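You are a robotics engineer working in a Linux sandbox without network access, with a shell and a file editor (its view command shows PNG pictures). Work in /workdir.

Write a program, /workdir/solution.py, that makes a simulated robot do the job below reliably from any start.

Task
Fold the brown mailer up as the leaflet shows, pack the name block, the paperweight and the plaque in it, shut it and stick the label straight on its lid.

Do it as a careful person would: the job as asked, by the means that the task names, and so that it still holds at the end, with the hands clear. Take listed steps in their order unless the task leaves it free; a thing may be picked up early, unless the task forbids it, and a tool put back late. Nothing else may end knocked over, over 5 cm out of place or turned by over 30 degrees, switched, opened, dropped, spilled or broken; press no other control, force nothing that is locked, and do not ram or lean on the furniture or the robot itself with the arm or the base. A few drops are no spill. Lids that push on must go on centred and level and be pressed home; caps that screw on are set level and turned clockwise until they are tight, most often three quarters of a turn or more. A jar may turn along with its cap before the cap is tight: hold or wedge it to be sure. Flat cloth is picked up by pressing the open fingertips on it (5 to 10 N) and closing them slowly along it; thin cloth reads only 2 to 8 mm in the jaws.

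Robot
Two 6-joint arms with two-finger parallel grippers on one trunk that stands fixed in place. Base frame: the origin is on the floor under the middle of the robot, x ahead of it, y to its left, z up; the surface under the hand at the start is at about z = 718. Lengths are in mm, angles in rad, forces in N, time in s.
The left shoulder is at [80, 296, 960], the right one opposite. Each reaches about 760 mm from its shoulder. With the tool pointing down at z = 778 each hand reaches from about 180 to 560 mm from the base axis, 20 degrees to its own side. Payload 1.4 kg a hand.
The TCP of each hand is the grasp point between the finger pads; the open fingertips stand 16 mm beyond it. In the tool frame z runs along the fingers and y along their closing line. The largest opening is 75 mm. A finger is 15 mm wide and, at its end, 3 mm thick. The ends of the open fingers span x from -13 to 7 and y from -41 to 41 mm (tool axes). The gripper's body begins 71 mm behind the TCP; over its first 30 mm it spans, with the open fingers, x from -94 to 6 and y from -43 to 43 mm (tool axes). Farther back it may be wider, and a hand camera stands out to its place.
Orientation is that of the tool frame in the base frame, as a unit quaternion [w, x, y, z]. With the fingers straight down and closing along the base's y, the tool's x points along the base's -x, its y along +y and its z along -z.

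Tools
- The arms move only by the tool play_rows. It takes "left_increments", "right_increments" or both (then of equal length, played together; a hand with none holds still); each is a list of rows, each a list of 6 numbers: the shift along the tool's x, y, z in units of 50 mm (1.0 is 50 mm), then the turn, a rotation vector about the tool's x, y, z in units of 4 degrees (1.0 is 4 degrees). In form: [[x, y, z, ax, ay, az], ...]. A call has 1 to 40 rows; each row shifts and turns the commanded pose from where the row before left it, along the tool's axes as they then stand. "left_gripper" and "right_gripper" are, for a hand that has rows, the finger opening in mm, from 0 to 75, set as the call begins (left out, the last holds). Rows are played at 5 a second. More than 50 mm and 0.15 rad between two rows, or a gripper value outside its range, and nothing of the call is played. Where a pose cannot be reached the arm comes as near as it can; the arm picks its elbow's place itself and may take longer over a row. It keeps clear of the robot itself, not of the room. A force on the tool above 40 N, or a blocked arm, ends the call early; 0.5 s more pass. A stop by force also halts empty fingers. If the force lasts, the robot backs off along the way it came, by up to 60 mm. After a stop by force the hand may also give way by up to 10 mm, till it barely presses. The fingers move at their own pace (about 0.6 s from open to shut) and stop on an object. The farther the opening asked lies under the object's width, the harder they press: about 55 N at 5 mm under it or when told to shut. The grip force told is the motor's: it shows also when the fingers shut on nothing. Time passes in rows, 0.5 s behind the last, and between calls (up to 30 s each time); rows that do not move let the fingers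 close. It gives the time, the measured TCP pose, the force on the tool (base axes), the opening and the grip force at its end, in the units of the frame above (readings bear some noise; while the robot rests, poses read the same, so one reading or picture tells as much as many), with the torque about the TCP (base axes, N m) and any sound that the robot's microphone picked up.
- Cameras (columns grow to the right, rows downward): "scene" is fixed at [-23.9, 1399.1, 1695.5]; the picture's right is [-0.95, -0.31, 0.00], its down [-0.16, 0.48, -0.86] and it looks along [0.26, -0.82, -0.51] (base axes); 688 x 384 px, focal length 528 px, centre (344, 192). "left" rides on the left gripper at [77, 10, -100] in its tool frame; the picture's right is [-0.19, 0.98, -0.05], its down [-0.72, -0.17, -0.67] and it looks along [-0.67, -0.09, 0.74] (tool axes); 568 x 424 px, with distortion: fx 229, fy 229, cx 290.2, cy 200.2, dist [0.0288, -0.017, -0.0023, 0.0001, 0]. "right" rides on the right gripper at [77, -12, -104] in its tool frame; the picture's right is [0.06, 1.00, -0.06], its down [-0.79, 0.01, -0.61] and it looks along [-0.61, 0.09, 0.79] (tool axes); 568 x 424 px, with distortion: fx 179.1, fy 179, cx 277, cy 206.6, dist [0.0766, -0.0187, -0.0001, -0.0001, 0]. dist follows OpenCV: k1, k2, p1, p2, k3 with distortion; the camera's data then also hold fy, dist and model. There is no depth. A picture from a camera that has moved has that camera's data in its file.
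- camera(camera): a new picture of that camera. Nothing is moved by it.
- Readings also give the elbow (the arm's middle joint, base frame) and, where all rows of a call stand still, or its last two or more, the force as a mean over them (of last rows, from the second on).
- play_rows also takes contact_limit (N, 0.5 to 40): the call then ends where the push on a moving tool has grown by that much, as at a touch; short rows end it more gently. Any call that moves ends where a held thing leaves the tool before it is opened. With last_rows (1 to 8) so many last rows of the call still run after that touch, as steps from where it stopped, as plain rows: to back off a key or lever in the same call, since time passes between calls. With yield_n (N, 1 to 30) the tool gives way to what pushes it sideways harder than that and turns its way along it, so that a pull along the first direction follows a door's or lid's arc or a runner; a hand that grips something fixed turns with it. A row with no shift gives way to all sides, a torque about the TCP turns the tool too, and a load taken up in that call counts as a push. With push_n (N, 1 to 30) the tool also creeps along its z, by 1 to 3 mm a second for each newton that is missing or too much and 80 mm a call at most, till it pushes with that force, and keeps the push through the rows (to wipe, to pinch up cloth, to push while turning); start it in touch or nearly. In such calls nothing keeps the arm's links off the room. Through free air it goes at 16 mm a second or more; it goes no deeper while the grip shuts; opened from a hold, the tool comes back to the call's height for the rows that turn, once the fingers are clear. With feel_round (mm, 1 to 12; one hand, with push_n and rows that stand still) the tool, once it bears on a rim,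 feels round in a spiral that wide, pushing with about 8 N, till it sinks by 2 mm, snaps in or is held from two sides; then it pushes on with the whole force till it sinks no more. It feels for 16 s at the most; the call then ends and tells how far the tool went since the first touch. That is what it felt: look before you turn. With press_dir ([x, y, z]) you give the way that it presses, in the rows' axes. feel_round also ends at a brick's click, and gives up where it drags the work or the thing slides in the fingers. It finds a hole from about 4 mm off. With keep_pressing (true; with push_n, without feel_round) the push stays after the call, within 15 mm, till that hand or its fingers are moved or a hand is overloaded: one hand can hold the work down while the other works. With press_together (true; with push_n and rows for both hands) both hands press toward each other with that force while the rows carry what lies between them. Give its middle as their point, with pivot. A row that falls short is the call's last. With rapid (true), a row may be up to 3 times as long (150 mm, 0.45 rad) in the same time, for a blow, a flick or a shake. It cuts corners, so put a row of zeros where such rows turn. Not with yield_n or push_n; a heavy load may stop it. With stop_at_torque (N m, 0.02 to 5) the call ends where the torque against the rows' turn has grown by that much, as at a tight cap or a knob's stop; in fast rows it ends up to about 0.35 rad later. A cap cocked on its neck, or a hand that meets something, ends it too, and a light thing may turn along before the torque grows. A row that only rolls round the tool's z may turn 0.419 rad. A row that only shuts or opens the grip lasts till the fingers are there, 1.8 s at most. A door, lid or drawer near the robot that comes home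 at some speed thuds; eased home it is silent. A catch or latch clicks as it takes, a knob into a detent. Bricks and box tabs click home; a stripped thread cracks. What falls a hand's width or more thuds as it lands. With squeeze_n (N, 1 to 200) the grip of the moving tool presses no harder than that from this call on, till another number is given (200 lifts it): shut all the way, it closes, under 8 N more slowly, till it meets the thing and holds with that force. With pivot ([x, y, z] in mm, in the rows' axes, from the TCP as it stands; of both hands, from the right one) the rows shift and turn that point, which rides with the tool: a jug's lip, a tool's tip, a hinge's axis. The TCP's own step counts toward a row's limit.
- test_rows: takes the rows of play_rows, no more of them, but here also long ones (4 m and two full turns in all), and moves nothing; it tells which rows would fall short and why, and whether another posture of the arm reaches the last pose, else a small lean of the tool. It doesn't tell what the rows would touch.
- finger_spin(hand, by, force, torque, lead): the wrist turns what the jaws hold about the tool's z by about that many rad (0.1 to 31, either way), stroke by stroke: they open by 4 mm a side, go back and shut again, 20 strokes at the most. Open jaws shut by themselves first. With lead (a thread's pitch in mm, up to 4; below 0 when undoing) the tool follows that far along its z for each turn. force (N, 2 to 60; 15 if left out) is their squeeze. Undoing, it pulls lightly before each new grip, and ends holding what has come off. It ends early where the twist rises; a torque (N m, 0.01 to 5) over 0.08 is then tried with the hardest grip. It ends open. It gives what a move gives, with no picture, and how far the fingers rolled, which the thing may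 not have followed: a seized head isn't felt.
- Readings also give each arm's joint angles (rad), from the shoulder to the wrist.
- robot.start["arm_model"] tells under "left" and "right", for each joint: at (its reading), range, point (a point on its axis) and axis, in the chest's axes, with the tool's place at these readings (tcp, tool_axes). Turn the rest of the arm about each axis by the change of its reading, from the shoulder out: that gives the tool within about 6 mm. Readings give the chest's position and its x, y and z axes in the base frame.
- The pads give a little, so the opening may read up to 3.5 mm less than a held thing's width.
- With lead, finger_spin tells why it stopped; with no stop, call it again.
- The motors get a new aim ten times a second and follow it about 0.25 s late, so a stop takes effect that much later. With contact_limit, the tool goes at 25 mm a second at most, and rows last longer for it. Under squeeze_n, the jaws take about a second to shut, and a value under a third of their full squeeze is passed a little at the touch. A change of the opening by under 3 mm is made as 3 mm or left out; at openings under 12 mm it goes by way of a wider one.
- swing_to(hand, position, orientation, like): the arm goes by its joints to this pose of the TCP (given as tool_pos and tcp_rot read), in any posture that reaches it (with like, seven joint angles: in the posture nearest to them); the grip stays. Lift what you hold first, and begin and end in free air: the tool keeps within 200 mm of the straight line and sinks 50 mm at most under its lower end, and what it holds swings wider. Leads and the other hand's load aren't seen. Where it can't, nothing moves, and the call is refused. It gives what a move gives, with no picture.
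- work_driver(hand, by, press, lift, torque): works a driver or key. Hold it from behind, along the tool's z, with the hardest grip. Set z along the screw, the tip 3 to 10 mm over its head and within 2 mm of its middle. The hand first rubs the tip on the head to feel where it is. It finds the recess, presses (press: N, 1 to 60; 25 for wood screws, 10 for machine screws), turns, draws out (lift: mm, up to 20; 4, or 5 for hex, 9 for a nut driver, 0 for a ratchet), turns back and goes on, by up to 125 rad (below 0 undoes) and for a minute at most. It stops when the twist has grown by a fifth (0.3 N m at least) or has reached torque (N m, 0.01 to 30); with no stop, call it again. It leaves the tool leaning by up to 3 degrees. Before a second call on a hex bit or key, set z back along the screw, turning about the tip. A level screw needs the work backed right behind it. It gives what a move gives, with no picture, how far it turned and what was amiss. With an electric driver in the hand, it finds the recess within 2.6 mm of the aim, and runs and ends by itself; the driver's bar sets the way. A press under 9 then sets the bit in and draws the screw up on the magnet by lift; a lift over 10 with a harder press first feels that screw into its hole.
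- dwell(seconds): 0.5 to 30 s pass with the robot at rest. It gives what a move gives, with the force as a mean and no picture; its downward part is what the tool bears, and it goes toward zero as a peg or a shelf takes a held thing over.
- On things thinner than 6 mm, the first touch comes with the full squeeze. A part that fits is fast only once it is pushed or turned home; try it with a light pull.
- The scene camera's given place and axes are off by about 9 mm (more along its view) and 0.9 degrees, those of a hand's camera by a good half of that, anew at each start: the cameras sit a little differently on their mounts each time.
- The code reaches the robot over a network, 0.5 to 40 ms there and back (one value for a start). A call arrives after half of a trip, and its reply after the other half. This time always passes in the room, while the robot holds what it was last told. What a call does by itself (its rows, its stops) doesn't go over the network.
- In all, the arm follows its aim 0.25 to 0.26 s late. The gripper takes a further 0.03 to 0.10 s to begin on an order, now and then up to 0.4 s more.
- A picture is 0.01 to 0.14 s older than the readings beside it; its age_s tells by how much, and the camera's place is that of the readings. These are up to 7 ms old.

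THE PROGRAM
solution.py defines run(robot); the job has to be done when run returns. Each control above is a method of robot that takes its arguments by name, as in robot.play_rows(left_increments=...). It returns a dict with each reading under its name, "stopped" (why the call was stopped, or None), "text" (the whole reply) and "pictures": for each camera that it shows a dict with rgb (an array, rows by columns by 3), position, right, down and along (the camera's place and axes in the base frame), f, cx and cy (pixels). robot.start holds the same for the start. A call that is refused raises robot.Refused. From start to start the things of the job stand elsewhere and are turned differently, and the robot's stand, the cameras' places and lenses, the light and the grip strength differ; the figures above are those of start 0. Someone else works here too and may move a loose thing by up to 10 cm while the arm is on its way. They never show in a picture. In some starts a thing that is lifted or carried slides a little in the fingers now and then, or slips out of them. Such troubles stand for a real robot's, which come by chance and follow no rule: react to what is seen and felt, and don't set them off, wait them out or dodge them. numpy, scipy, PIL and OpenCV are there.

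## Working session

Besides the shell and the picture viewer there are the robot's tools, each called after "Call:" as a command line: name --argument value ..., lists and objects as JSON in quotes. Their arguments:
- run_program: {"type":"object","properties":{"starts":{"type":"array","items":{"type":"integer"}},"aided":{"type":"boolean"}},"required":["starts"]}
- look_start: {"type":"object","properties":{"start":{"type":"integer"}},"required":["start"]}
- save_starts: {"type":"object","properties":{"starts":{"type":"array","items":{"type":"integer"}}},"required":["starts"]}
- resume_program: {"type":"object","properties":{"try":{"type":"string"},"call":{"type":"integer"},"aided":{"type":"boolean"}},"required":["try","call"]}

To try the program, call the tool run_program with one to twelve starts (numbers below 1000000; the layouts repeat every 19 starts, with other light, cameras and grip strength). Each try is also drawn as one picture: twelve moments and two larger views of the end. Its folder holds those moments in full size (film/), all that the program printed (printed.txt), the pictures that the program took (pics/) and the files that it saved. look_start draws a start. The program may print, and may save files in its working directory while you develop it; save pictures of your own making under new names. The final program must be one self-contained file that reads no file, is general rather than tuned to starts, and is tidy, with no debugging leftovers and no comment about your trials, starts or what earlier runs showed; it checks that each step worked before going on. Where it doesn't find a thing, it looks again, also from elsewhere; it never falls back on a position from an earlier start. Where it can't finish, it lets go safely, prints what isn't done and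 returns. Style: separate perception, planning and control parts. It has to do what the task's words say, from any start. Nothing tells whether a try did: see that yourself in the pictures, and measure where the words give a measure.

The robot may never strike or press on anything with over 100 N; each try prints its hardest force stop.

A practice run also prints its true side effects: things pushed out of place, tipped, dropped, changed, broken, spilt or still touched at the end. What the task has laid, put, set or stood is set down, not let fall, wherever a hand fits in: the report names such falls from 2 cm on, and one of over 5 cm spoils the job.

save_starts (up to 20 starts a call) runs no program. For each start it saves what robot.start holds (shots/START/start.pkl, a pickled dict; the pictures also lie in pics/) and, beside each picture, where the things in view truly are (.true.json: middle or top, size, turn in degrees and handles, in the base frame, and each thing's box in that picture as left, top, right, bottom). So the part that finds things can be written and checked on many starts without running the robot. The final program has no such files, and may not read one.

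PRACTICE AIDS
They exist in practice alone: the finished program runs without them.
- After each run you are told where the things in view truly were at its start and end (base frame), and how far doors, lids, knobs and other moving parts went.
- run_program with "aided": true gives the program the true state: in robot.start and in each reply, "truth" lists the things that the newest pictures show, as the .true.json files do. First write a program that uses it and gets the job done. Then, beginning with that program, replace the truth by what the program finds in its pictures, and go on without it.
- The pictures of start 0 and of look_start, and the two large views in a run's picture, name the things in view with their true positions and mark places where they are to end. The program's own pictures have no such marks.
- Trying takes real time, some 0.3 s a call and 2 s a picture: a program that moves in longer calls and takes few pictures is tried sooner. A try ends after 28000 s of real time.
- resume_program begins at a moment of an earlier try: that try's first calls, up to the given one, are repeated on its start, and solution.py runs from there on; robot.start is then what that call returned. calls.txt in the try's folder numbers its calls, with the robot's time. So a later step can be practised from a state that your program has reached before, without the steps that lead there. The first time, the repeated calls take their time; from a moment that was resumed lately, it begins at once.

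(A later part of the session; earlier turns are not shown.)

```bash
cd /workdir && ls && wc -l src/*.py && cat src/hands.py
```

```text
crop.py
dev
mont.py
pics
runs
shots
show_true.py
solution.py
src
start0
tools
v
    96 src/arm.py
   206 src/belief.py
   346 src/folds.py
   132 src/geometry.py
   280 src/hands.py
   190 src/job.py
    93 src/loads.py
   130 src/mailer.py
   143 src/motion.py
   260 src/planner.py
    56 src/route.py
   144 src/shape.py
   121 src/sight.py
   152 src/steps.py
   245 src/things.py
  2594 total
from motion import *

# ======================================================================================================
# Control: looking round, and working in a thing's frame
# ======================================================================================================

SURVEY_JOINTS = ((-.25, -.1, 1.85, 1.42), (-.25, -.25, 1.85, 1.15), (.7, -.25, 1.85, 1.15), (.45, .15, 1.55, 1.42),
                 (-.9, -.1, 1.85, 1.3), (.1, .3, 1.3, 1.2), (.9, .1, 1.6, 1.4), (-1.4, -.1, 1.85, 1.3))
TABLE_FRICTION, SOFTNESS = .58, .25
CAMERA_PLACE = np.array([77, 0, -102.])


def azimuth_to_shoulder(hand, point):
    return np.arctan2(*(SHOULDER[hand] - point)[1::-1]) / DEG


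def aimed_at(target, distance, R, aim=22):
    """The pose in which a tool's camera has the target clear of the fingers."""
    return frame(R, target - R @ (CAMERA_PLACE + distance * turn(1, -aim * DEG)[:, 2]))


class Eyes:
    """Takes the hands' cameras to where they see what is needed."""

    def __init__(self, arms, scene):
        self.arms, self.scene, self.belief = arms, scene, scene.belief

    def within_reach(self, hand, poses, berth=20):
        q, margin = inverse(hand, poses)
        arm = balls(hand, q, 75)
        return (margin > .12) & (clearance(*arm, self.scene.obstacles()) > berth) & (
            apart(arm, self.arms.balls(OTHER[hand])) > 15 + berth)

    def look_at(self, hand, target, distance, azimuth=None, lean=0):
        """A picture of the target, from as near to that side as the arm allows."""
        azimuth = azimuth_to_shoulder(hand, target) if azimuth is None else azimuth
        choices = sorted(product(range(-120, 121, 20), (0, 15, 30, 45), (0, -35, 35, -70, 70), (1, 1.25, 1.6)),
                         key=lambda c: abs(c[0]) + 1.5 * abs(c[1] - lean) + abs(c[2]) / 2 + 150 * c[3])
        poses = np.array([aimed_at(target, distance * farther, leaning(azimuth + swing, by, azimuth + swing + roll))
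                          for swing, by, roll, farther in choices])
        possible = self.within_reach(hand, poses)
        if not possible.any():
            return None
        self.arms.travel(hand, poses[possible.argmax()], 75)
        return self.arms.view(hand)

    def look_round(self, postures):
        views = []
        for azimuth, *pitches in postures:
            for hand in HANDS:
                self.arms.travel(hand, forward(hand, np.array([-SIDE[hand] * azimuth, *pitches, 0, 0]))[0], 75)
                views.append(self.arms.view(hand))
                self.belief.see_fingertips(views[-1])
        return views

    def survey(self):
        """Finds everything on the table."""
        views = []
        for postures, enough in ((SURVEY_JOINTS[:4], 1), (SURVEY_JOINTS[4:], .7), (SURVEY_JOINTS[2:6], 0)):
            views += self.look_round(postures)
            first = self.belief.discover_mailer(views[4:])
            if first is None:
                continue
            for view in reversed(views):
                if view is not first:
                    self.belief.refind_mailer(view, 50)
            if self.scene.find_fixtures(views, enough):
                self.calibrate()
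                self.scene.find_fixtures(views, 0)
                if all([self.scene.find_item(name, views) for name in ITEMS]):
                    return
        raise Setback('the mailer, the label or a thing to be packed is nowhere to be seen')

    def calibrate(self):
        """Learns the arms' errors from pictures of the flat blank in postures that differ widely."""
        random, middle = np.random.default_rng(0), apply(self.belief.box, (0, 50, 0))
        for hand in HANDS:
            self.arms.park(OTHER[hand])
            home = azimuth_to_shoulder(hand, middle)
            poses = np.array([aimed_at(middle + random.normal(0, 40, 3) * [1, 1, 0], random.uniform(190, 280),
                                       leaning(*random.uniform((-80, 0, -90), (80, 50, 90)) + [home, 0, home]))
                              for _ in range(400)])
            poses = poses[self.within_reach(hand, poses, 45)]
            q = inverse(hand, poses)[0]
            chosen = [norm(q - q.mean(0)).argmin()]
            while len(chosen) < 6:
                chosen.append(norm(q[:, None] - q[chosen]).min(1).argmax())
            for i in sorted(chosen, key=lambda i: q[i, 5]):
                self.arms.travel(hand, poses[i], 75)
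                view = self.arms.view(hand)
                self.belief.see_fingertips(view)
                self.belief.see_mailer(view)

    def glance(self, hand):
        if not self.belief.confirm_mailer(self.arms.view(hand)):
            raise Setback('the mailer has moved')

    def views_of(self, target, distance):
        """Pictures from both sides and from the front, as far as the arms can get them."""
        views = []
        for hand in sorted(HANDS, key=self.arms.is_parked):
            for azimuth in (150, 95):
                try:
                    self.arms.park(OTHER[hand])
                    views.append(self.look_at(hand, target, distance, azimuth * SIDE[hand], 15))
                except Setback:
                    self.arms.synchronise()
        return [view for view in views if view]

    def inspect(self, intent):
        """Measures the mailer's place and folds anew."""
        self.arms.synchronise()
        self.scene.intent = intent
        meant = self.scene.meant_shape()
        for doubt in (1, 2, 3):
            views = self.views_of(apply(level(meant[:3], self.belief.table), (0, 20, 40)), 210 + 50 * doubt)
            if views and self.belief.track_mailer(views, meant, doubt):
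                self.scene.intent = {}
                return
        raise Setback('the mailer cannot be made out')

    def locate_item(self, name):
        """Finds an item anew: where it last was, or else anywhere."""
        for postures in (SURVEY_JOINTS[:4], SURVEY_JOINTS, ()):
            spot = level(self.scene.items[name], self.belief.table)[:3, 3]
            hand = min(HANDS, key=lambda hand: norm(SHOULDER[hand] - spot))
            self.arms.park(OTHER[hand])
            view = self.look_at(hand, spot, 240)
            if view and self.spot_item(name, view, 130, .45) is not None:
                return
            self.scene.find_item(name, self.look_round(postures))
        raise Setback(f'the {name} is nowhere to be seen')

    def spot_label(self, hand, T, azimuth):
        """The label's frame, if it lies near T; else None."""
        for distance, swing in ((190, 0), (240, 50), (240, -50)):
            view = self.look_at(hand, T[:3, 3], distance, azimuth + swing)
            if view:
                found, share = measure_label(self.belief, view, T)
                if share > .7:
                    return found
        return None

    def locate_label(self, hand):
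        found = self.spot_label(hand, self.scene.label_frame, self.scene.feeder[2] - 90)
        if found is None:
            raise Setback('there is no label on the feeder')
        self.scene.feeder = place_of(found)

    def spot_item(self, name, view, reach, enough):
        """An item's frame as seen from the hand's present posture, or None."""
        item, steps, places = ITEMS[name], np.arange(-reach, reach + 1, 8), [self.scene.items[name]]
        if self.scene.find_item(name, [view], places[0][:2] + grid(steps, steps)):
            places += [self.scene.items[name] + swing * Z for swing in range(0, 720 // item.corner_count, 30)]
        T, share = measure_item(self.belief, view, item, places)
        self.scene.items[name] = place_of(T) if share > enough else places[0]
        return T if share > enough else None


class Hand:
    """One hand at work in a thing's frame, which a mirror of -1 turns left for right."""

    def __init__(self, eyes, name, mirror=1, partner=None, origin=None):
        self.eyes, self.arms, self.name, self.mirror, self.partner = eyes, eyes.arms, name, mirror, partner
        self.origin = eyes.belief.box if origin is None else origin
        self.gripping = self.engaged = False
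        self.earlier_clicks = self.arms.clicks

    @property
    def angles(self):
        return self.eyes.belief.angles if self.mirror > 0 else swap_sides(self.eyes.belief.angles)

    def reach(self, key, gap=None):
        self.arms.travel(self.name, placed(key, self.origin, self.mirror).pose, gap)
        self.engaged = True

    def look(self):
        self.eyes.glance(self.name)
        self.origin = self.eyes.belief.box

    def go(self, *keys, gap=None, braced=False, **options):
        """With braced, the partner takes up most of the sideways force."""
        stops = [{self.name: placed(key, self.origin, self.mirror)} for key in keys]
        if braced:
            holding = self.arms.goal[self.partner]
            for stop in stops:
                stop[self.partner] = Key(holding.pose, holding.force * Z - stop[self.name].force * [.7, .7, 0])
        if gap is not None:
            options[self.name + '_gripper'] = gap
            self.gripping = gap == 0
        self.arms.play(stops or [{self.name: self.arms.goal[self.name]}], **options)

    def grip(self, squeeze, least, most):
        self.go(gap=0, hold=5, squeeze_n=squeeze)
        self.expect(least <= self.arms.reading[self.name].gap <= most, 'the fingers missed their hold')

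    def holds(self):
        return self.gripping and self.arms.reading[self.name].gap > 10

    def release(self, gap):
        self.arms.loads.pop(self.name, None)
        self.go(gap=gap, hold=3)

    def drag(self, path):
        """Takes the mailer along a path of places: carried if it is gripped, else slid under the fingers."""
        held = self.arms.goal[self.name]
        poses = level(path, 2 * self.gripping) @ inv(level(path[0], 0)) @ held.pose
        tips = apply(poses, [fingertip(side * self.arms.reading[self.name].gap / 2) for side in (-1, 1)])
        friction = TABLE_FRICTION * -held.force[2] * unit(np.gradient(tips, axis=0)).mean(1)
        rise = 0
        for some in np.array_split(range(len(path)), len(path) // 5 + 1):
            self.arms.play([{self.name: Key(shift(0, 0, rise) @ poses[i], held.force + friction[i])} for i in some])
            self.expect(norm(self.miss()) < 25, 'the mailer is stuck')
            rise += 0 if self.gripping else self.excess()

    def wait(self, seconds):
        self.arms.call('dwell', seconds=seconds)

    def heard_click(self):
        return self.arms.clicks > self.earlier_clicks

    def miss(self):
        """From where the fingertips should be to where they are."""
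        return apply(self.arms.pose(self.name), fingertip()) - apply(self.arms.goal[self.name].pose, fingertip())

    def excess(self):
        """How much higher the hand should be, to press no harder than it is meant to."""
        return np.clip((self.arms.reading[self.name].force + self.arms.goal[self.name].force)[2] * SOFTNESS, -4, 4)

    def feel_height(self):
        self.origin = shift(0, 0, self.excess()) @ self.origin

    def settle(self, axis):
        """Takes the work to be where it has drawn the fingers to, along one of its axes."""
        direction = self.origin[:3, :3] @ axis
        self.origin = shift(*direction * np.clip(self.miss() @ direction, -6, 6)) @ self.origin

    @staticmethod
    def expect(condition, trouble):
        if not condition:
            raise Setback(trouble)

    def leave(self):
        if self.engaged:
            self.engaged = False
            T = self.arms.goal[self.name].pose
            self.arms.play([{self.name: Key(T)}])
            if self.gripping and self.arms.reading[self.name].gap > 1:
                self.release(min(self.arms.reading[self.name].gap + 20, 75))
            self.arms.play([{self.name: Key(shift(0, 0, up) @ T @ shift(0, 0, -back))}
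                            for up, back in ((5, 0), (30, 5), (35, 30))], squeeze_n=200)


class ItemHand(Hand):
    """A hand on its way to a loose item."""

    def __init__(self, eyes, name, item, place):
        super().__init__(eyes, name, origin=level(place, eyes.belief.table))
        self.item, self.planned = item, place

    def look(self):
        seen = self.eyes.spot_item(self.item, self.arms.view(self.name), 32, .68)
        if seen is None:
            return
        change = place_of(seen) - self.planned
        change[2] = wrap(change[2], 180) * (ITEMS[self.item].corner_count == 4)
        self.expect(norm(change) < 25, f'the {self.item} has moved')
        self.origin = level(self.planned + change, seen[2, 3])


class LabelHand(Hand):
    """A hand on its way to the label feeder."""

    def __init__(self, eyes, name):
        super().__init__(eyes, name, origin=eyes.scene.label_frame)

    def look(self):
        T, share = measure_label(self.eyes.belief, self.arms.view(self.name), self.origin)
        if share > .6:
            self.origin = level(place_of(T), T[2, 3])
```

```bash
cd /workdir && cat src/folds.py
```

```text
from hands import *

# ======================================================================================================
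# Control: what a hand does to the mailer, in the mailer's frame and for its right side
# ======================================================================================================

PRY_GAP, CREASE_TIME, FLAP = 40, 8, 32


def at(point, R, force=(0, 0, 0), offset=0):
    return Key(tool_at(np.asarray(point, float), R, offset), np.asarray(force, float))


def raised(key, height):
    return Key(shift(0, 0, height) @ key.pose)


def backed(key, distance):
    return Key(key.pose @ shift(0, 0, -distance))


def bearing(key, newtons):
    return Key(key.pose, -newtons * Z)


def across(toward, lean, camera, tilt):
    """A tool that closes along an azimuth and leans that way, then tilts toward its camera (1: at the left)."""
    return leaning(toward, lean, toward + 90 * camera) @ turn(1, -tilt * DEG)


class Crease:
    """Puts a fingertip on the outer face of a panel that hinges on the floor."""

    def __init__(self, name, along, camera, tilt):
        self.outward, self.camera, self.tilt = PANELS[name].outward, camera, tilt
        self.origin = PANELS[name].hinge + along * abs(np.cross(Z, self.outward))

    def key(self, fold, radius, lean, gap=0, push=0, lift=0, down=0, above=0):
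        out, normal = (np.cos(a * DEG) * self.outward + np.sin(a * DEG) * Z for a in (fold, fold + 90))
        R = across(np.arctan2(self.outward[1], self.outward[0]) / DEG, lean, self.camera, self.tilt)
        return at(self.origin + radius * out - HALF_CARD * normal + (above + self.tilt / 15) * Z, R,
                  lift * normal - push * out - down * Z, self.camera * (gap / 2 if gap else -2.5))


def touch(hand, key, force):
    """Comes down on a key, ever more slowly, and presses there."""
    light = min(force, 7)
    hand.go(*(raised(key, height) for height in (12, 8, 6, 4, 2, 0)), bearing(key, light / 2), bearing(key, light),
            hold=1)
    hand.feel_height()
    hand.go(bearing(key, (light + force) / 2), bearing(key, force))


def pin(hand, point, R, force, gap=0):
    key = at((*point, HALF_CARD)[:3], R)
    hand.reach(raised(key, 30), gap)
    hand.look()
    touch(hand, key, force)


def grip_wall(hand, point, R, force):
    key = at(point, R)
    hand.reach(raised(key, 45), 32)
    hand.look()
    hand.go(key)
    hand.grip(40, 1, 14)
    hand.go(bearing(key, force))


def right_wall(hand, end, point, lean):
    """Turns the front or the back wall upright by its ear."""
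    def key(fold, force=0):
        T = about(PANELS[end].hinge, np.cross(PANELS[end].outward, Z), fold - 90)
        return Key(T @ at(point, leaning(-90, lean, -90)).pose, -force * Z)

    hand.reach(backed(key(hand.angles[end]), 60), 24)
    hand.look()
    hand.go(key(hand.angles[end]))
    hand.grip(20, 1, 9)
    hand.go(key(84, 4), key(93, 4), key(94, 8), hold=4)
    hand.go(key(93))
    hand.go(gap=24, hold=4)
    hand.go(backed(key(88), 60))


def pin_upright(hand, lean, *pinning):
    """Rights both walls first, since the ears of leaning walls stand too high for a side to close over them."""
    right_wall(hand, 'front', (85, -22, 26), lean)
    right_wall(hand, 'back', (85, 17, 12), 40)
    pin(hand, *pinning)


def edge_height(hand, name):
    """How far the free edge of a panel stands off the table."""
    panel = PANELS[name]
    return apply(panel_frame(name, hand.angles), (panel.outline @ panel.outward[:2]).max() * panel.outward)[2]


def pry(hand, crease, radius, angle, leans, pushes, lift):
    """Lifts a flat panel by the friction of one fingertip on its cut edge, till a crease yields."""
    def key(fold=0, out=0, **load):
        return crease.key(fold, radius + out, np.interp(fold, (0, angle), leans), PRY_GAP, **load)

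    def rising(folds):
        return [key(fold, -2, push=np.interp(fold, (0, angle), pushes), lift=np.interp(fold, (0, 15), (0, lift)))
                for fold in folds]

    first = np.array([-1, 0, 1, 2, 4, 9]) / radius / DEG
    hand.reach(key(out=9, above=30), PRY_GAP)
    hand.look()
    for harder in (0, 2, 4):
        touch(hand, key(out=7), 7)
        hand.go(key(out=7, down=2), key(out=-1, push=4, down=3 + harder), key(out=-4, push=12, down=7 + harder),
                hold=1, braced=True)
        hand.go(key(out=-2, push=3, down=7), hold=1, braced=True)
        hand.go(key(out=-2, push=pushes[0], down=8 + harder), *rising(first), braced=True)
        if norm(hand.miss()) < 13:
            break
        hand.go(key(out=-2, above=10), braced=True)
    hand.go(*rising(np.linspace(first[-1], angle, 10)[1:]), braced=True)
    hand.go(key(angle), key(angle * .7), key(angle * .4), key(angle * .4, 14), braced=True)


def pry_front(hand, tilt):
    crease = Crease('front', 40, 1, tilt)
    if hand.angles['front'] < 5:
        pry(hand, crease, 54, 30, (7, 7), (12, 14), 4)
    pry(hand, crease, 54, 64, (18, 33), (9, 4), 3.5)


def push_over(hand, crease, start, end):
    """Pushes a wall over, far enough to spring back to upright, and holds it there while its crease sets."""
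    def key(fold, lift=0):
        return crease.key(fold, 45, np.interp(fold, (70, 140), (52, 40)), lift=lift)

    hand.go(*(key(fold, np.interp(fold, (40, 140), (3.5, 6.5)))
              for fold in (*np.linspace(start, 130, 11), 136, 141, 145, *range(148, end + 1, 2))))
    hand.wait(2 * CREASE_TIME)
    hand.go(*map(key, range(145, 59, -20)), crease.key(40, 70, 52))


def fold_front(hand, tilt):
    crease, rest = Crease('front', 40, 1, tilt), hand.angles['front']
    hand.reach(crease.key(max(rest - 25, 0), 85, 50, above=25), 0)
    hand.look()
    hand.go(crease.key(max(rest - 12, 8), 62, 50))
    push_over(hand, crease, rest, 150)


def fold_back(hand, tilt):
    """Lifts the lid's far edge, slips in under it, and pushes it up, each time from nearer to the floor.

    In the end the lid rests on the other hand, which bends it straight again."""
    def key(fold, radius, torque=0):
        return crease.key(fold, radius, 55, lift=torque / radius)

    crease, rest = Crease('back', 10, -1, tilt), hand.angles['back']
    if edge_height(hand, 'tuck') < 10:
        pry(hand, crease, 207, 34, (12, 14), (7.5, 10.5), 1.2)
        hand.go(crease.key(0, 224, 50, above=30), gap=0)
    else:
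        hand.reach(crease.key(0, 224, 50, above=30), 0)
        hand.look()
    if rest < 20:
        hand.go(crease.key(0, 218, 50, above=12), crease.key(0, 213, 50, above=4),
                crease.key(0, 203, 50, push=1, above=4), crease.key(2, 195, 50, push=3, above=4),
                crease.key(8, 182, 55, push=2))
        hand.go(*(key(fold, 178, 240) for fold in range(15, 86, 10)), step=20, hold=15)
        hand.go(key(60, 180), key(35, 180), key(12, 180))
    if rest < 45:
        hand.go(key(10, 125), *(key(fold, 118, 240) for fold in range(25, 106, 10)), step=20, hold=15)
        hand.go(key(75, 120), key(45, 120), key(20, 110))
    hand.go(key(30, 45), step=20)
    push_over(hand, crease, 45, 158)
    hand.go(key(20, 130), key(15, 180))


def fold_ear(hand, end, R):
    name = f'right {end} ear'
    rest = min(hand.angles[name], 0)

    def key(fold, radius=36, off=5, load=0):
        T = panel_frame(name, {**hand.angles, name: fold})
        y = PANELS[end].outward[1] * np.interp(fold, (45, 90, 140), (80, 69, 62))
        return at(apply(T, (85 + radius, y, -off)), R, load * T[:3, 2])

    hand.reach(key(rest, 40, 18 - .8 * rest), 0)
    hand.look()
    hand.go(*(key(fold, load=min(2.5, (fold - rest) / 15)) for fold in (*np.arange(rest, 138, 15), 143)))
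    hand.wait(CREASE_TIME)
    hand.go(*map(key, range(130, 39, -15)))


def raise_side(hand, tilt, lean):
    crease = Crease('right outer', -27, -1, tilt)
    if edge_height(hand, 'right inner') < 12:
        pry(hand, crease, 116.5, 36, (12, 14), (8, 9), 1.5)
        hand.go(crease.key(0, 134, 38, above=40), gap=0)
    else:
        hand.reach(crease.key(0, 134, 38, above=40), 0)
        hand.look()
    hand.go(crease.key(0, 132, lean, above=15), crease.key(0, 127, lean, above=6),
            crease.key(0, 110, lean, push=1, above=6), crease.key(10, 100, lean, push=1),
            *(crease.key(fold, 100, lean, lift=1.5) for fold in (20, 35, 50, 65, 80)), hold=10)
    hand.go(*(crease.key(fold, 102, lean) for fold in (60, 40, 22)), crease.key(20, 135, 30))


def on_side(x, z, gap, lean, inward=0, down=0, toward=-90):
    """A key for the inner fingertip of a hand that straddles the side."""
    return at((x, -3, z), leaning(toward, lean, -90), (-inward, 0, -down), gap / 2 + 1.5)


def crease_side(hand, crease, lean):
    """Folds the inner wall over close to its crease, and draws the side outward under it to overbend it."""
    def key(x, z, *load):
        return on_side(x, z, 0, lean, *load, toward=-55)

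    hand.reach(crease.key(15, 135, 30), 0)
    hand.look()
    hand.go(crease.key(12, 104, 40), *(crease.key(fold, radius, 38, lift=1.5)
                                       for fold, radius in ((24, 86), (40, 76), (55, 70), (68, 70))),
            key(95, 72, 2), step=15)
    hand.go(key(80, 74, 3, 1), key(73, 69, 4, 3), key(69, 61, 2, 5), key(81, 63, 1, 5), key(96, 62, 1, 5),
            key(110, 56, 1, 5), key(111, 46, 1.5, 5), step=5)
    hand.wait(CREASE_TIME)
    hand.go(key(115, 75), key(140, 70))


def fold_side(hand, tilt, lean):
    """Stands the side up with one finger, and rolls it down over the ears with the other."""
    def key(x, z, gap, *load):
        return on_side(x, z, gap, lean, *load)

    crease = Crease('right outer', -27, -1, tilt)
    start = backed(crease.key(25, 50, 42, 72), 35)
    if hand.angles['right top'] + hand.angles['right inner'] < 50:
        crease_side(hand, crease, lean)
        hand.go(start, gap=72)
    else:
        hand.reach(backed(start, 40), 72)
        hand.look()
    hand.go(*(crease.key(fold, 48, 42, 72, lift=np.interp(fold, (50, 90), (0, 4)))
              for fold in np.linspace(30, 90, 6)), step=15, squeeze_n=200)
    hand.go(crease.key(90, 48, 38, 44, lift=4), gap=44, hold=2)
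    hand.go(key(44, 46, 44, 3, 4), step=8)
    hand.go(key(53, 38, 38, 1, 3), gap=38, step=5)
    hand.expect(hand.miss()[2] < 7 and norm(hand.miss()) < 17, 'the side is caught on the ears')
    hand.go(key(58, 23, 33, 0, 3), gap=33, step=5, hold=1)
    hand.go(key(70, 22, 20), key(78.5, 26, 10), gap=0, step=3, hold=4)
    hand.settle(X)
    set_tabs(hand, lean)


def set_tabs(hand, lean):
    """Strokes the tabs into their slots with the fingers wedged askew on the side, and presses them home."""
    def wedged(z, outward=0, down=0):
        R = turn(1, -np.arctan2(4.5, 55 - z)) @ leaning(-90, lean, -90)
        return at((78, -3, z), R, (outward, 0, -down), 8.25)

    for _ in range(3):
        hand.go(wedged(24))
        hand.go(wedged(24, 0, 2), gap=13, hold=6)
        hand.go(wedged(24, 3, 4), wedged(10, 3, 4), step=1.5, hold=2)
        hand.go(on_side(74, 14, 20, lean), gap=20, hold=4)
        if hand.heard_click():
            break
    hand.go(on_side(74, 70, 20, lean))
    top = on_side(81.5, 56, 0, lean)
    hand.go(raised(top, 12), gap=0, hold=2)
    touch(hand, top, 12)
    if not hand.heard_click():
        hand.go(*(on_side(81.5, 56, 0, lean, inward, 20) for inward in (0, 5, -5, 5, -5, 0)), hold=2)
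    hand.expect(hand.heard_click(), 'the tabs do not click home')


def bend_by_grip(hand, keys, back, time):
    """Takes a flap by its faces at the first key, bends it through the others, and eases it back."""
    hand.reach(backed(keys[0], 50), 30)
    hand.look()
    hand.go(keys[0])
    hand.grip(35, 1, 9)
    hand.go(*keys, hold=1)
    hand.wait(time)
    hand.go(*back)
    hand.go(gap=30, hold=2)
    hand.go(backed(back[-1], 50))


def bend_wing(hand, slant):
    def key(fold):
        T = panel_frame('right wing', {**hand.angles, 'right wing': fold})
        return Key(T @ tool_at(np.array([101, 160.5, 0]), axes(-heading(90 - slant), X)))

    bend_by_grip(hand, [key(fold) for fold in np.linspace(hand.angles['right wing'], 100, 11)],
                 [key(fold) for fold in range(90, 54, -7)], 5)


def crimp_wing(hand, lean):
    """Straddles the lid from the side, which sweeps the wing in, and squeezes the two together."""
    def key(gap, inward=34, off=2, push=0):
        point = apply(panel_frame('lid', hand.angles), (77 - inward, 153.5, -off))
        return at(point, leaning(0, lean, 0), -push * X, -gap / 2)

    hand.reach(key(38, -48, 8), 38)
    hand.look()
    hand.go(*(key(38, inward, 7, 4) for inward in (-10, 10, 34)), step=12, hold=1)
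    for gap in (24, 11 if hand.angles['right wing'] < 70 else 8):
        hand.go(key(gap), gap=gap, hold=3, squeeze_n=30)
    hand.wait(CREASE_TIME)
    hand.go(key(66, 34, 7), gap=66, hold=2)
    hand.go(key(66, -25, 7), step=15)


def bend_tuck(hand, slant):
    def key(lid, tuck, down=0):
        T = panel_frame('tuck', {**hand.angles, 'lid': lid, 'tuck': tuck})
        return Key(T @ tool_at(np.array([45, 242, 0]), axes(-heading(90 - slant), X)), -down * Z)

    bend_by_grip(hand, [key(hand.angles['lid'], hand.angles['tuck']), key(-8, 45), key(-15, 85, 2), key(-28, 104, 3)],
                 [key(-22, 80), key(-16, 62)], CREASE_TIME)


def shut_lid(hand, tilt):
    """Presses the tuck flap down, pinches it against the lid, and so leads it in behind the front wall."""
    def on_flap(lid, tuck, gap, along=0, down=0):
        point = apply(panel_frame('tuck', {'back': 90, 'lid': lid, 'tuck': tuck}), (5, 212 + FLAP, -HALF_CARD))
        return at(point, across(-90, max(0, lid - 30), 1, tilt), -along * turn(0, lid * DEG) @ Z - down * Z,
                  gap / 2)

    def on_lid(lid, down):
        point = apply(panel_frame('lid', {'back': 90, 'lid': lid}), (5, 184, -HALF_CARD))
        return at(point, across(-90, 0, 1, tilt), -down * Z, -22)

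    lid, tuck = hand.angles['back'] + hand.angles['lid'] - 90, hand.angles['tuck']
    hand.reach(raised(on_flap(lid, tuck, 52), 30), 52)
    hand.look()
    lid, tuck = hand.angles['back'] + hand.angles['lid'] - 90, hand.angles['tuck']
    pinched = max(lid + 6, 30)
    hand.go(raised(on_flap(lid, tuck, 52), 20), on_flap(lid, tuck, 52), on_flap(lid + 4, 90, 52, 6),
            on_flap(max(lid + 4, 15), 108, 52, 7), on_flap(pinched - 2, 117, 52, 7), step=6)
    hand.go(on_flap(pinched, 118, 35, 4), gap=35, hold=3, squeeze_n=200)
    hand.go(*(on_flap(fold, 118, 35, 0, 2.5) for fold in np.linspace(pinched + 5, 71, 9)), step=8)
    hand.go(on_lid(75, 3), gap=44, hold=1)
    hand.go(on_lid(82, 3), on_lid(90, 3), on_lid(90, 8), step=6, hold=1)
    hand.expect(hand.miss()[2] < 8, 'the lid does not go down')
    hand.wait(CREASE_TIME)
```

```bash
cd /workdir && cat src/steps.py src/job.py src/motion.py
```

```text
from loads import *

# ======================================================================================================
# Planning: the steps of the job, and the ways in which each can be done
# ======================================================================================================

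Step = namedtuple('Step', 'name subject least result ways')
Handle = namedtuple('Handle', 'role drag')
# For each item: its spot in the mailer, the closing direction, the lean, and the cameras' sides with tilts.
PACKING = {'name block': ((-20, 24), -90, 20, ((-1, 0), (-1, 15), (1, 15), (1, 30), (-1, 30))),
           'paperweight': ((43, -3), -90, 10, ((1, 0), (1, 15), (-1, 15), (-1, 25))),
           'plaque': ((-22, -17), 0, 0, ((-1, 30), (-1, 38)))}


class Role:
    """What one hand does in a step; risk tells how far that is from the preferred way to do it."""

    def __init__(self, hand, mirror, action, *arguments, risk=0):
        self.hand, self.mirror, self.action, self.arguments, self.risk = hand, mirror, action, arguments, risk

    def act(self, actor):
        self.action(actor, *self.arguments)


def roles(hand, mirror, action, *choices):
    """An action with every combination of its arguments, which are listed from the preferred one on."""
    return [Role(hand, mirror, action, *(value for _, value in picks), risk=sum(rank for rank, _ in picks))
            for picks in product(*map(enumerate, choices))]


def risk_of(way):
    return sum(role.risk for role in way)


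def wall_ways(action, point, leans, force):
    """One hand works on the front or the back wall while the other pins the floor down."""
    ways = []
    for hand, mirror in product(HANDS, (1, -1)):
        holders = [role for camera in (1, -1) for role in roles(
            OTHER[hand], mirror, pin, [point], [across(-90, lean, camera, tilt) for lean, tilt in leans], [force])]
        ways += product(roles(hand, mirror, action, (0, 15, 30)), holders)
    return ways


def side_steps(hand):
    """The steps for the side of the mailer that this hand has before it."""
    mirror, other = -SIDE[hand], OTHER[hand]
    pinning = [(25, 0)], [leaning(toward, lean, toward) for toward, lean in (
        (-15, 35), (-35, 35), (0, 35), (-15, 22), (-50, 25))], [16], [50]
    on_floor = roles(other, -mirror, pin, *pinning)
    on_front = roles(other, -mirror, grip_wall, [(50, -53.5, 27)], [leaning(0, lean, 0) for lean in (45, 35, 55)], [9])
    upright = roles(other, -mirror, pin_upright, (20, 10), *pinning) if hand == 'right' else on_floor

    def step(name, least, result, action, choices, holders, subject=None):
        least, result = ({f'{hand} {part}': angle for part, angle in folds.items()} for folds in (least, result))
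        return Step(name.format(hand), subject, least, result, list(product(roles(hand, mirror, action, *choices),
                                                                            holders)))

    rolling = step('roll the {} side in', {'outer': 85, 'inner': 85},
                   dict.fromkeys(('outer', 'top', 'inner', 'front ear', 'back ear'), 90),
                   fold_side, ((0, 15), (28, 20)), upright, 'tabs')
    rolling.result.update(front=90, back=90)
    return ([step(f'fold the {{}} {end} ear', {f'{end} ear': 66}, {f'{end} ear': 85}, fold_ear,
                  ([end], [leaning(toward, 49, camera + roll) for roll in (0, 20)]), on_floor)
             for end, toward, camera in (('front', -10, -125), ('back', -30, -133))],
            [step('raise the {} side', {'outer': 22}, {'outer': 38}, raise_side, ((0, 15), (50, 44, 38)), on_floor)],
            [rolling],
            [step('bend the {} wing', {'wing': 35}, {'wing': 55}, bend_wing, [(50, 65)], on_front),
             step('crimp the {} wing', {'wing': 84}, {'wing': 92}, crimp_wing, [(65, 55)], on_front)])


def packing_step(name):
    spot, toward, lean, styles = PACKING[name]
    return Step(f'pack the {name}', name, {}, {},
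                [(Role(hand, 1, set_down, item_grasp(name, toward, *style), np.r_[spot, HALF_CARD], lean),)
                 for hand, style in product(HANDS, styles)])


def packers_of(name):
    return [role for role, in packing_step(name).ways]


def parking_roles(name):
    """The roles that can put an item aside, from the surest on."""
    towards = (90, 0) if ITEMS[name].size[0] < 60 else [90]
    ends = (0, 1, -1) if ITEMS[name].corner_count == 4 else [0]
    return sorted((Role(hand, 1, set_down, item_grasp(name, toward, 1, tilt, end, lean), np.zeros(3), 0,
                        risk=abs(tilt) / 15 + 5 * abs(end) + abs(lean))
                   for hand, toward, tilt, end, lean in product(
                       HANDS, towards, (0, 20, 32, 40, 47, 55, -12, -28), ends, (0, 10, -10))),
                  key=lambda role: role.risk)


def label_hold(role):
    """The hand, swing and camera side with which a role holds the label."""
    return role.hand, *role.arguments[:2]


def label_steps(peelings):
    def pressers(hand, action):
        return [Role(hand, 1, action, leaning(toward, lean, toward))
                for lean, toward in product((30, 45), 90 + SIDE[hand] * np.array([90, 55, 120]))]

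    layers = [Role(hand, 1, lay_label, swing, camera, slope, risk=(abs(swing) + slope) / 10)
              for (hand, swing, camera), slope in product(peelings, (42, 52))]
    holders = {hand: pressers(OTHER[hand], press_label) for hand in HANDS}
    return [Step('stick the label on', 'label', {}, {},
                 [(holder, layer) for layer in layers for holder in holders[layer.hand]]),
            Step('press the label down', 'glue', {}, {},
                 [(role,) for hand in HANDS for role in pressers(hand, smooth_label)])]


def job_steps(peelings):
    """All steps in their order, given the roles by which the label can be had from its feeder."""
    walls = [Step('pry the front wall up', None, {'front': 11}, {'front': 20},
                  wall_ways(pry_front, (40, 30), list(product((-20, -8), (0, 20, 40))), 22)),
             Step('fold the back wall', None, {'back': 68},
                  {'back': 85, 'lid': -18, 'right back ear': -12, 'left back ear': -12},
                  wall_ways(fold_back, (10, -38), list(product([16], (0, 15, 30))), 20)),
             Step('fold the front wall', None, {'front': 72},
                  {'front': 85, 'right front ear': -16, 'left front ear': -16},
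                  wall_ways(fold_front, (40, 14), list(product((0, -6, 6), (20, 35, 50))), 18))]
    ears, outsides, insides, wings = (right + left for right, left in zip(side_steps('right'), side_steps('left')))
    tuck_ways = [way for hand in HANDS for way in product(
        roles(hand, -SIDE[hand], bend_tuck, (45, 60)),
        roles(OTHER[hand], SIDE[hand], grip_wall, [(50, -53.5, 27)], [leaning(0, lean, 0) for lean in (45, 55)], [9]))]
    return [*walls, *ears, *outsides, *insides, *map(packing_step, PACKING), *wings,
            Step('bend the tuck flap', None, {'tuck': 45}, {'tuck': 58, 'lid': -10}, tuck_ways),
            Step('shut the lid', None, {'lid': 85}, {'lid': 92, 'tuck': 88},
                 [(role,) for hand in HANDS for role in roles(hand, -SIDE[hand], shut_lid, (15, 30))]),
            *label_steps(peelings)]


def handles(angles):
    """The holds by which one hand can move the mailer; drag tells how hard they make it to turn on the spot."""
    def pressing(point, towards, drag, gap=75):
        return [Handle(role, drag) for hand, mirror in product(HANDS, (1, -1)) for role in roles(
            hand, mirror, pin, [point], [leaning(toward, lean, toward) for lean in (12, 32) for toward in towards],
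            [19], [gap])]

    if angles['lid'] > 60:
        return pressing((0, 0, 55), (0, -45, -90, 45), 350)
    if angles['front'] > 60:
        return [Handle(role, 0) for hand, mirror in product(HANDS, (1, -1)) for role in roles(
            hand, mirror, grip_wall, [apply(panel_frame('front', angles), (30, -81, 0))],
            [across(-90, 92 - angles['front'], 1, tilt) for tilt in (0, 20, 40)], [0])]
    y, gap = (-10, 60) if angles['back'] > 40 else (0, 64)
    holds = pressing((176, y), (0, 25, -25, 180), 110, gap) + pressing((115, y * 1.4), (0, 25, -25, 180), 120, gap)
    if angles['back'] + angles['lid'] < 5:
        holds += pressing((0, 81), (90, 65, -65, -90), 250) + pressing((0, 236), (90, 70, -70, -90), 180)
        holds += pressing((0, 0), (0, 45, -45), 350)
    return holds
from planner import *

# ======================================================================================================
# The job
# ======================================================================================================

MOST_TRIES, MOST_TURNS = 6, 16


class Job:
    def __init__(self, robot):
        self.belief = Belief()
        self.scene = Scene(self.belief)
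        self.arms = Arms(robot, self.belief, self.scene.obstacles)
        self.eyes = Eyes(self.arms, self.scene)
        self.planner = Planner(self.scene)
        self.peelings, self.steps, self.awkward = {}, job_steps({}), []
        self.tried, self.intent, self.label_hold = Counter(), {}, None

    def do(self):
        self.arms.synchronise()
        self.eyes.survey()
        self.peelings = self.planner.peelings()
        self.steps = job_steps(self.peelings)
        self.awkward = [name for name in ITEMS if self.planner.best_pick(name, packers_of(name)) is None]
        while self.steps:
            self.complete(self.steps[0])
            del self.steps[0]

    def complete(self, step):
        """Works at a step, and looks at the outcome, until it is done."""
        self.tried.clear()
        troubles, went_through = set(), False
        for _ in range(MOST_TURNS):
            tries = sum(self.tried[way] for way in step.ways)
            if self.achieved(step, tries, went_through):
                return
            if tries == MOST_TRIES:
                break
            self.intent = {}
            try:
                went_through |= self.advance(step)
            except Setback as setback:
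                troubles.add(str(setback))
            self.eyes.inspect(self.intent)
        raise Setback(f'could not {step.name}: {"; ".join(troubles) or "it does not stay as it should"}')

    def achieved(self, step, tries, went_through):
        """Folds are judged by the eye, more leniently after some tries; a subject also by the hand."""
        leniency = 1 - .02 * max(tries - 1, 0)
        return (all(self.belief.angles[name] >= least * leniency for name, least in step.least.items())
                and (went_through or not step.subject or step.subject == 'tabs' and tries > 3))

    def advance(self, step):
        """Does a step and gives True, or else does the first thing that has to be done before it."""
        ways = [way for way in step.ways if not self.label_hold or label_hold(way[-1]) == self.label_hold]
        way = self.planner.best_way(ways, self.tried)
        if way is None:
            self.move_mailer()
            return False
        if step.subject in ITEMS:
            return self.pack(step)
        if self.clear_for(way, self.belief.state[PLACE][None]):
            return False
        self.tried[way] += 1
        self.intent = step.result
        (self.stick_label if step.subject == 'label' else self.fold)(way)
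        return True

    @contextmanager
    def hands_for(self, way):
        """The hands for a way's roles; at the end they let go and draw back, whatever has happened."""
        hands = [Hand(self.eyes, role.hand, role.mirror, OTHER[role.hand]) for role in way]
        self.arms.park(OTHER[way[-1].hand])
        with ExitStack() as leaving:
            for hand in reversed(hands):
                leaving.callback(hand.leave)
            yield hands

    def fold(self, way):
        with self.hands_for(way) as hands:
            for role, hand in zip(way[::-1], hands[::-1]):
                role.act(hand)

    def move_mailer(self):
        path = self.planner.itinerary(self.steps)[0]
        number, role, path = self.planner.best_handle(path, self.tried, self.arms.loads)
        if not self.clear_for([role], path):
            self.tried[number] += 1
            with self.hands_for([role]) as (hand,):
                role.act(hand)
                self.intent = {'place': path[-1]}
                hand.drag(path)

    def clear_for(self, way, path):
        """Moves a loose thing that lies in the way, or awkwardly. Tells whether there was one."""
        names = self.planner.items_in_the_way(way, path) or self.awkward and [self.awkward.pop()]
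        if names:
            self.eyes.locate_item(names[0])
            self.put_aside(names[0], self.planner.itinerary(self.steps))
        return bool(names)

    def put_aside(self, wanted, paths, packers=None):
        """Puts an item out of the way; or, if its neighbours leave no room to get at it, one of them."""
        items = self.scene.items
        for name in sorted(items, key=lambda name: norm((items[name] - items[wanted])[:2])):
            plan = self.planner.best_parking(name, packers or packers_of(name), paths)
            if plan:
                putter, old_place, new_place = plan
                self.carry(name, putter, old_place, level(new_place, self.belief.table))
                items[name], self.awkward = new_place, [other for other in self.awkward if other != name]
                return
            packers = None
        raise Setback(f'the {wanted} is out of reach')

    def pack(self, step):
        """Puts an item into the mailer and gives True, or else puts it where a hand can get it for that."""
        name, eases = step.subject, self.planner.way_eases(step.ways, self.belief.angles, self.belief.box[None])
        packers = [role for (role,), ease in zip(step.ways, eases) if ease > 0]
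        self.eyes.locate_item(name)
        if not self.scene.in_mailer(name):
            pick = self.planner.best_pick(name, packers)
            if pick is None:
                self.put_aside(name, [self.belief.state[PLACE][None]], packers)
                return False
            self.tried[pick[:1]] += 1
            self.carry(name, *pick, self.belief.box)
        del self.scene.items[name]
        return True

    def carry(self, name, putter, place, destination):
        """Takes an item to its destination; if that fails, it goes back to where it lay."""
        grasp, hand = putter.arguments[0], ItemHand(self.eyes, putter.hand, name, place)
        self.arms.park(OTHER[hand.name])
        source = hand.origin
        try:
            pick_up(hand, grasp)
            self.arms.loads[hand.name] = apply(inv(grasp.key.pose), corners(ITEMS[name].size))
            self.scene.held, hand.origin = name, destination
            putter.act(hand)
        except Setback:
            if hand.holds():
                self.arms.synchronise()
                hand.origin = source
                set_down(hand, grasp, np.zeros(3), 0)
            if self.scene.held:
                self.scene.items[name] = place_of(self.arms.pose(hand.name))
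            raise
        finally:
            self.scene.held = None
            self.arms.loads.clear()
            hand.leave()

    def stick_label(self, way):
        pressing, laying = way
        with self.hands_for(way) as (presser, layer):
            if not self.label_hold:
                self.take_label(label_hold(laying))
            laying.act(layer)
            self.label_hold, self.arms.loads = None, {}
            with suppress(Setback):
                pressing.act(presser)
            let_label_go(layer, *laying.arguments)
            layer.leave()
        self.check_label(presser.name)

    def take_label(self, hold):
        hand, *style = hold
        self.eyes.locate_label(hand)
        self.peelings[hold].act(LabelHand(self.eyes, hand))
        self.label_hold = hold
        self.arms.loads[hand] = apply(inv(label_key(-27, 0, 0, *style).pose), corners(LABEL_SIZE))

    def check_label(self, hand):
        meant = self.belief.box @ shift(*LABEL_SPOT)
        self.arms.park(OTHER[hand])
        found = self.eyes.spot_label(hand, meant, azimuth_to_shoulder(hand, meant[:3, 3]))
        if found is None or abs(place_of(inv(meant) @ found)[2]) > 10:
            raise Setback('the label does not lie straight on the lid')


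def run(robot):
    job = Job(robot)
    try:
        job.do()
    except Setback as setback:
        print(f'Stopped: {setback}. Not done: {", ".join(step.name for step in job.steps)}.')
    for hand in HANDS:
        with suppress(Setback):
            job.arms.park(hand)
from route import *

# ======================================================================================================
# Control: moving the arms
# ======================================================================================================

Key = namedtuple('Key', 'pose force', defaults=[np.zeros(3)])
PARKED = {hand: forward(hand, np.array([.25 * SIDE[hand], -.25, 1.85, 1.3, 0, 0]))[0] for hand in HANDS}


def placed(key, origin, mirror):
    """A key that was given in a thing's frame (or in each of many), in the robot's."""
    T = origin * [mirror, 1, 1, 1]
    return Key(T @ key.pose * [1, mirror, 1, 1], T[..., :3, :3] @ key.force)


def between(a, b, share):
    return Key(blend(a.pose, b.pose, share), a.force + share * (b.force - a.force))


def subdivide(start, stops, step, turning):
    """Puts enough keys between the stops, each a dict by hand, for all hands to move in small steps."""
    rows = []
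    for stop in stops:
        count = 1 + int(max(max(norm(key.pose[:3, 3] - start[hand].pose[:3, 3]) / step,
                                norm(rotvec(key.pose[:3, :3] @ start[hand].pose[:3, :3].T)) / turning
                                + norm(key.force - start[hand].force) / 8) for hand, key in stop.items()))
        rows += [{hand: between(start[hand], key, (i + 1) / count) for hand, key in stop.items()}
                 for i in range(count)]
        start = stop
    return rows


class Arms:
    """Takes the tools to true poses, with forces at the fingertips."""

    def __init__(self, robot, belief, obstacles):
        self.robot, self.belief = robot, belief
        self.reading = {hand: Reading(robot.start, hand) for hand in HANDS}
        self.obstacles = obstacles
        self.command, self.goal, self.lag, self.loads = {}, {}, {}, {}
        self.clicks = 0
        self.rebase()

    def call(self, control, **arguments):
        try:
            reply = getattr(self.robot, control)(**arguments)
        except self.robot.Refused as refusal:
            raise Setback(f'the robot refused: {refusal}') from refusal
        self.clicks += reply['text'].count('click')
        if 'clock' in reply:
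            self.reading = {hand: Reading(reply, hand) for hand in HANDS}
        return reply

    def pose(self, hand):
        return self.belief.tool(self.reading[hand])

    def balls(self, hand):
        return balls(hand, inverse(hand, self.pose(hand))[0], self.reading[hand].gap)

    def view(self, hand):
        return View(self.call('camera', camera=hand)['pictures'][hand], self.reading[hand])

    def rebase(self):
        for hand, reading in self.reading.items():
            self.command[hand], self.goal[hand] = Key(reading.pose), Key(self.pose(hand))
            self.lag[hand] = reading.joints, np.zeros(6)

    def synchronise(self):
        """Rows are relative; one absolute move makes the commanded poses exactly known."""
        for hand, (T, _) in self.command.items():
            self.call('swing_to', hand=hand, position=T[:3, 3].tolist(),
                      orientation=np.roll(Rotation.from_matrix(T[:3, :3]).as_quat(), 1).tolist())

    def order(self, hand, key):
        """The pose to command for a key, allowing for the arm's errors, softness and friction."""
        q = self.belief.joints_for(hand, key.pose)
        before, lag = self.lag[hand]
        self.lag[hand] = q, np.clip(lag + 1.5 * (q - before), -JOINT_LAG, JOINT_LAG)
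        q = loaded(hand, q, key.force) + self.lag[hand][1]
        return Key(forward(hand, np.clip(q, LIMITS[0] + .01, LIMITS[1] - .01))[0])

    def send(self, rows, options):
        increments = {hand + '_increments': [] for hand in rows[0]}
        for row in rows:
            for hand, key in row.items():
                move = inv(self.command[hand].pose) @ key.pose
                increments[hand + '_increments'].append(
                    np.r_[move[:3, 3] / 50, rotvec(move[:3, :3]) / (4 * DEG)].tolist())
            self.command.update(row)
        return self.call('play_rows', **increments, **options)

    def play(self, stops, step=25, hold=0, **options):
        """Moves through stops, each a dict of keys by hand, and rests for some rows at the last.

        It goes on after a harmless stop: card that leaves the fingers, or a peak in a force that was meant."""
        hands = list(stops[0])
        peaks = 2 * any(stop[hand].force.any() for stop in [self.goal, *stops] for hand in hands)
        rows = [{hand: self.order(hand, key) for hand, key in row.items()}
                for row in subdivide(self.goal, stops + stops[-1:] * hold, step, .12)]
        self.goal.update(stops[-1])
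        while rows := subdivide(self.command, rows, 49, .145):
            reply = self.send(rows[:40], options)
            if not reply['stopped'] and 'short by' not in reply['text']:
                rows = rows[40:]
                continue
            stop = re.search(r'row (\d+).*(held thing|the force)', reply['text'])
            peaks -= bool(stop) and stop[2] == 'the force'
            if not stop or peaks < 0 or any(hand in self.loads for hand in hands):
                self.rebase()
                raise Setback(f'a move ended early ({reply["stopped"] or "out of reach"})')
            rows = rows[min(int(stop[1]), len(rows)) - 1:]
            self.command.update(rows[0])
            self.synchronise()

    def travel(self, hand, T, gap=None):
        """Goes to a pose on a way that keeps the arm and its load clear of everything."""
        other_arm, solids = self.balls(OTHER[hand]), self.obstacles()
        gap = None if hand in self.loads else gap
        grip = {} if gap is None else {hand + '_gripper': gap}
        if grip and gap < self.reading[hand].gap - 10:
            self.play([{hand: self.goal[hand]}], **grip)

        def room(q):
            arm = balls(hand, q, self.reading[hand].gap if gap is None else gap)
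            least = np.minimum(clearance(*arm, solids), apart(arm, other_arm) - 10)
            if hand in self.loads:
                least = np.minimum(least, clearance(apply(forward(hand, q)[0], self.loads[hand]), 0, solids))
            return least

        for berth in (20, 8):
            path = find_route(inverse(hand, self.goal[hand].pose)[0], inverse(hand, T)[0], room, berth)
            if path is not None:
                poses = forward(hand, resample(path, joint_distance(path[1:], path[:-1]), 24))[0]
                return self.play([{hand: Key(pose)} for pose in poses[1:]], 45, **grip)
        raise Setback(f'no free way for the {hand} hand')

    def is_parked(self, hand):
        return np.allclose(PARKED[hand], self.goal[hand].pose)

    def park(self, hand):
        if not self.is_parked(hand):
            self.travel(hand, PARKED[hand], 75)
```

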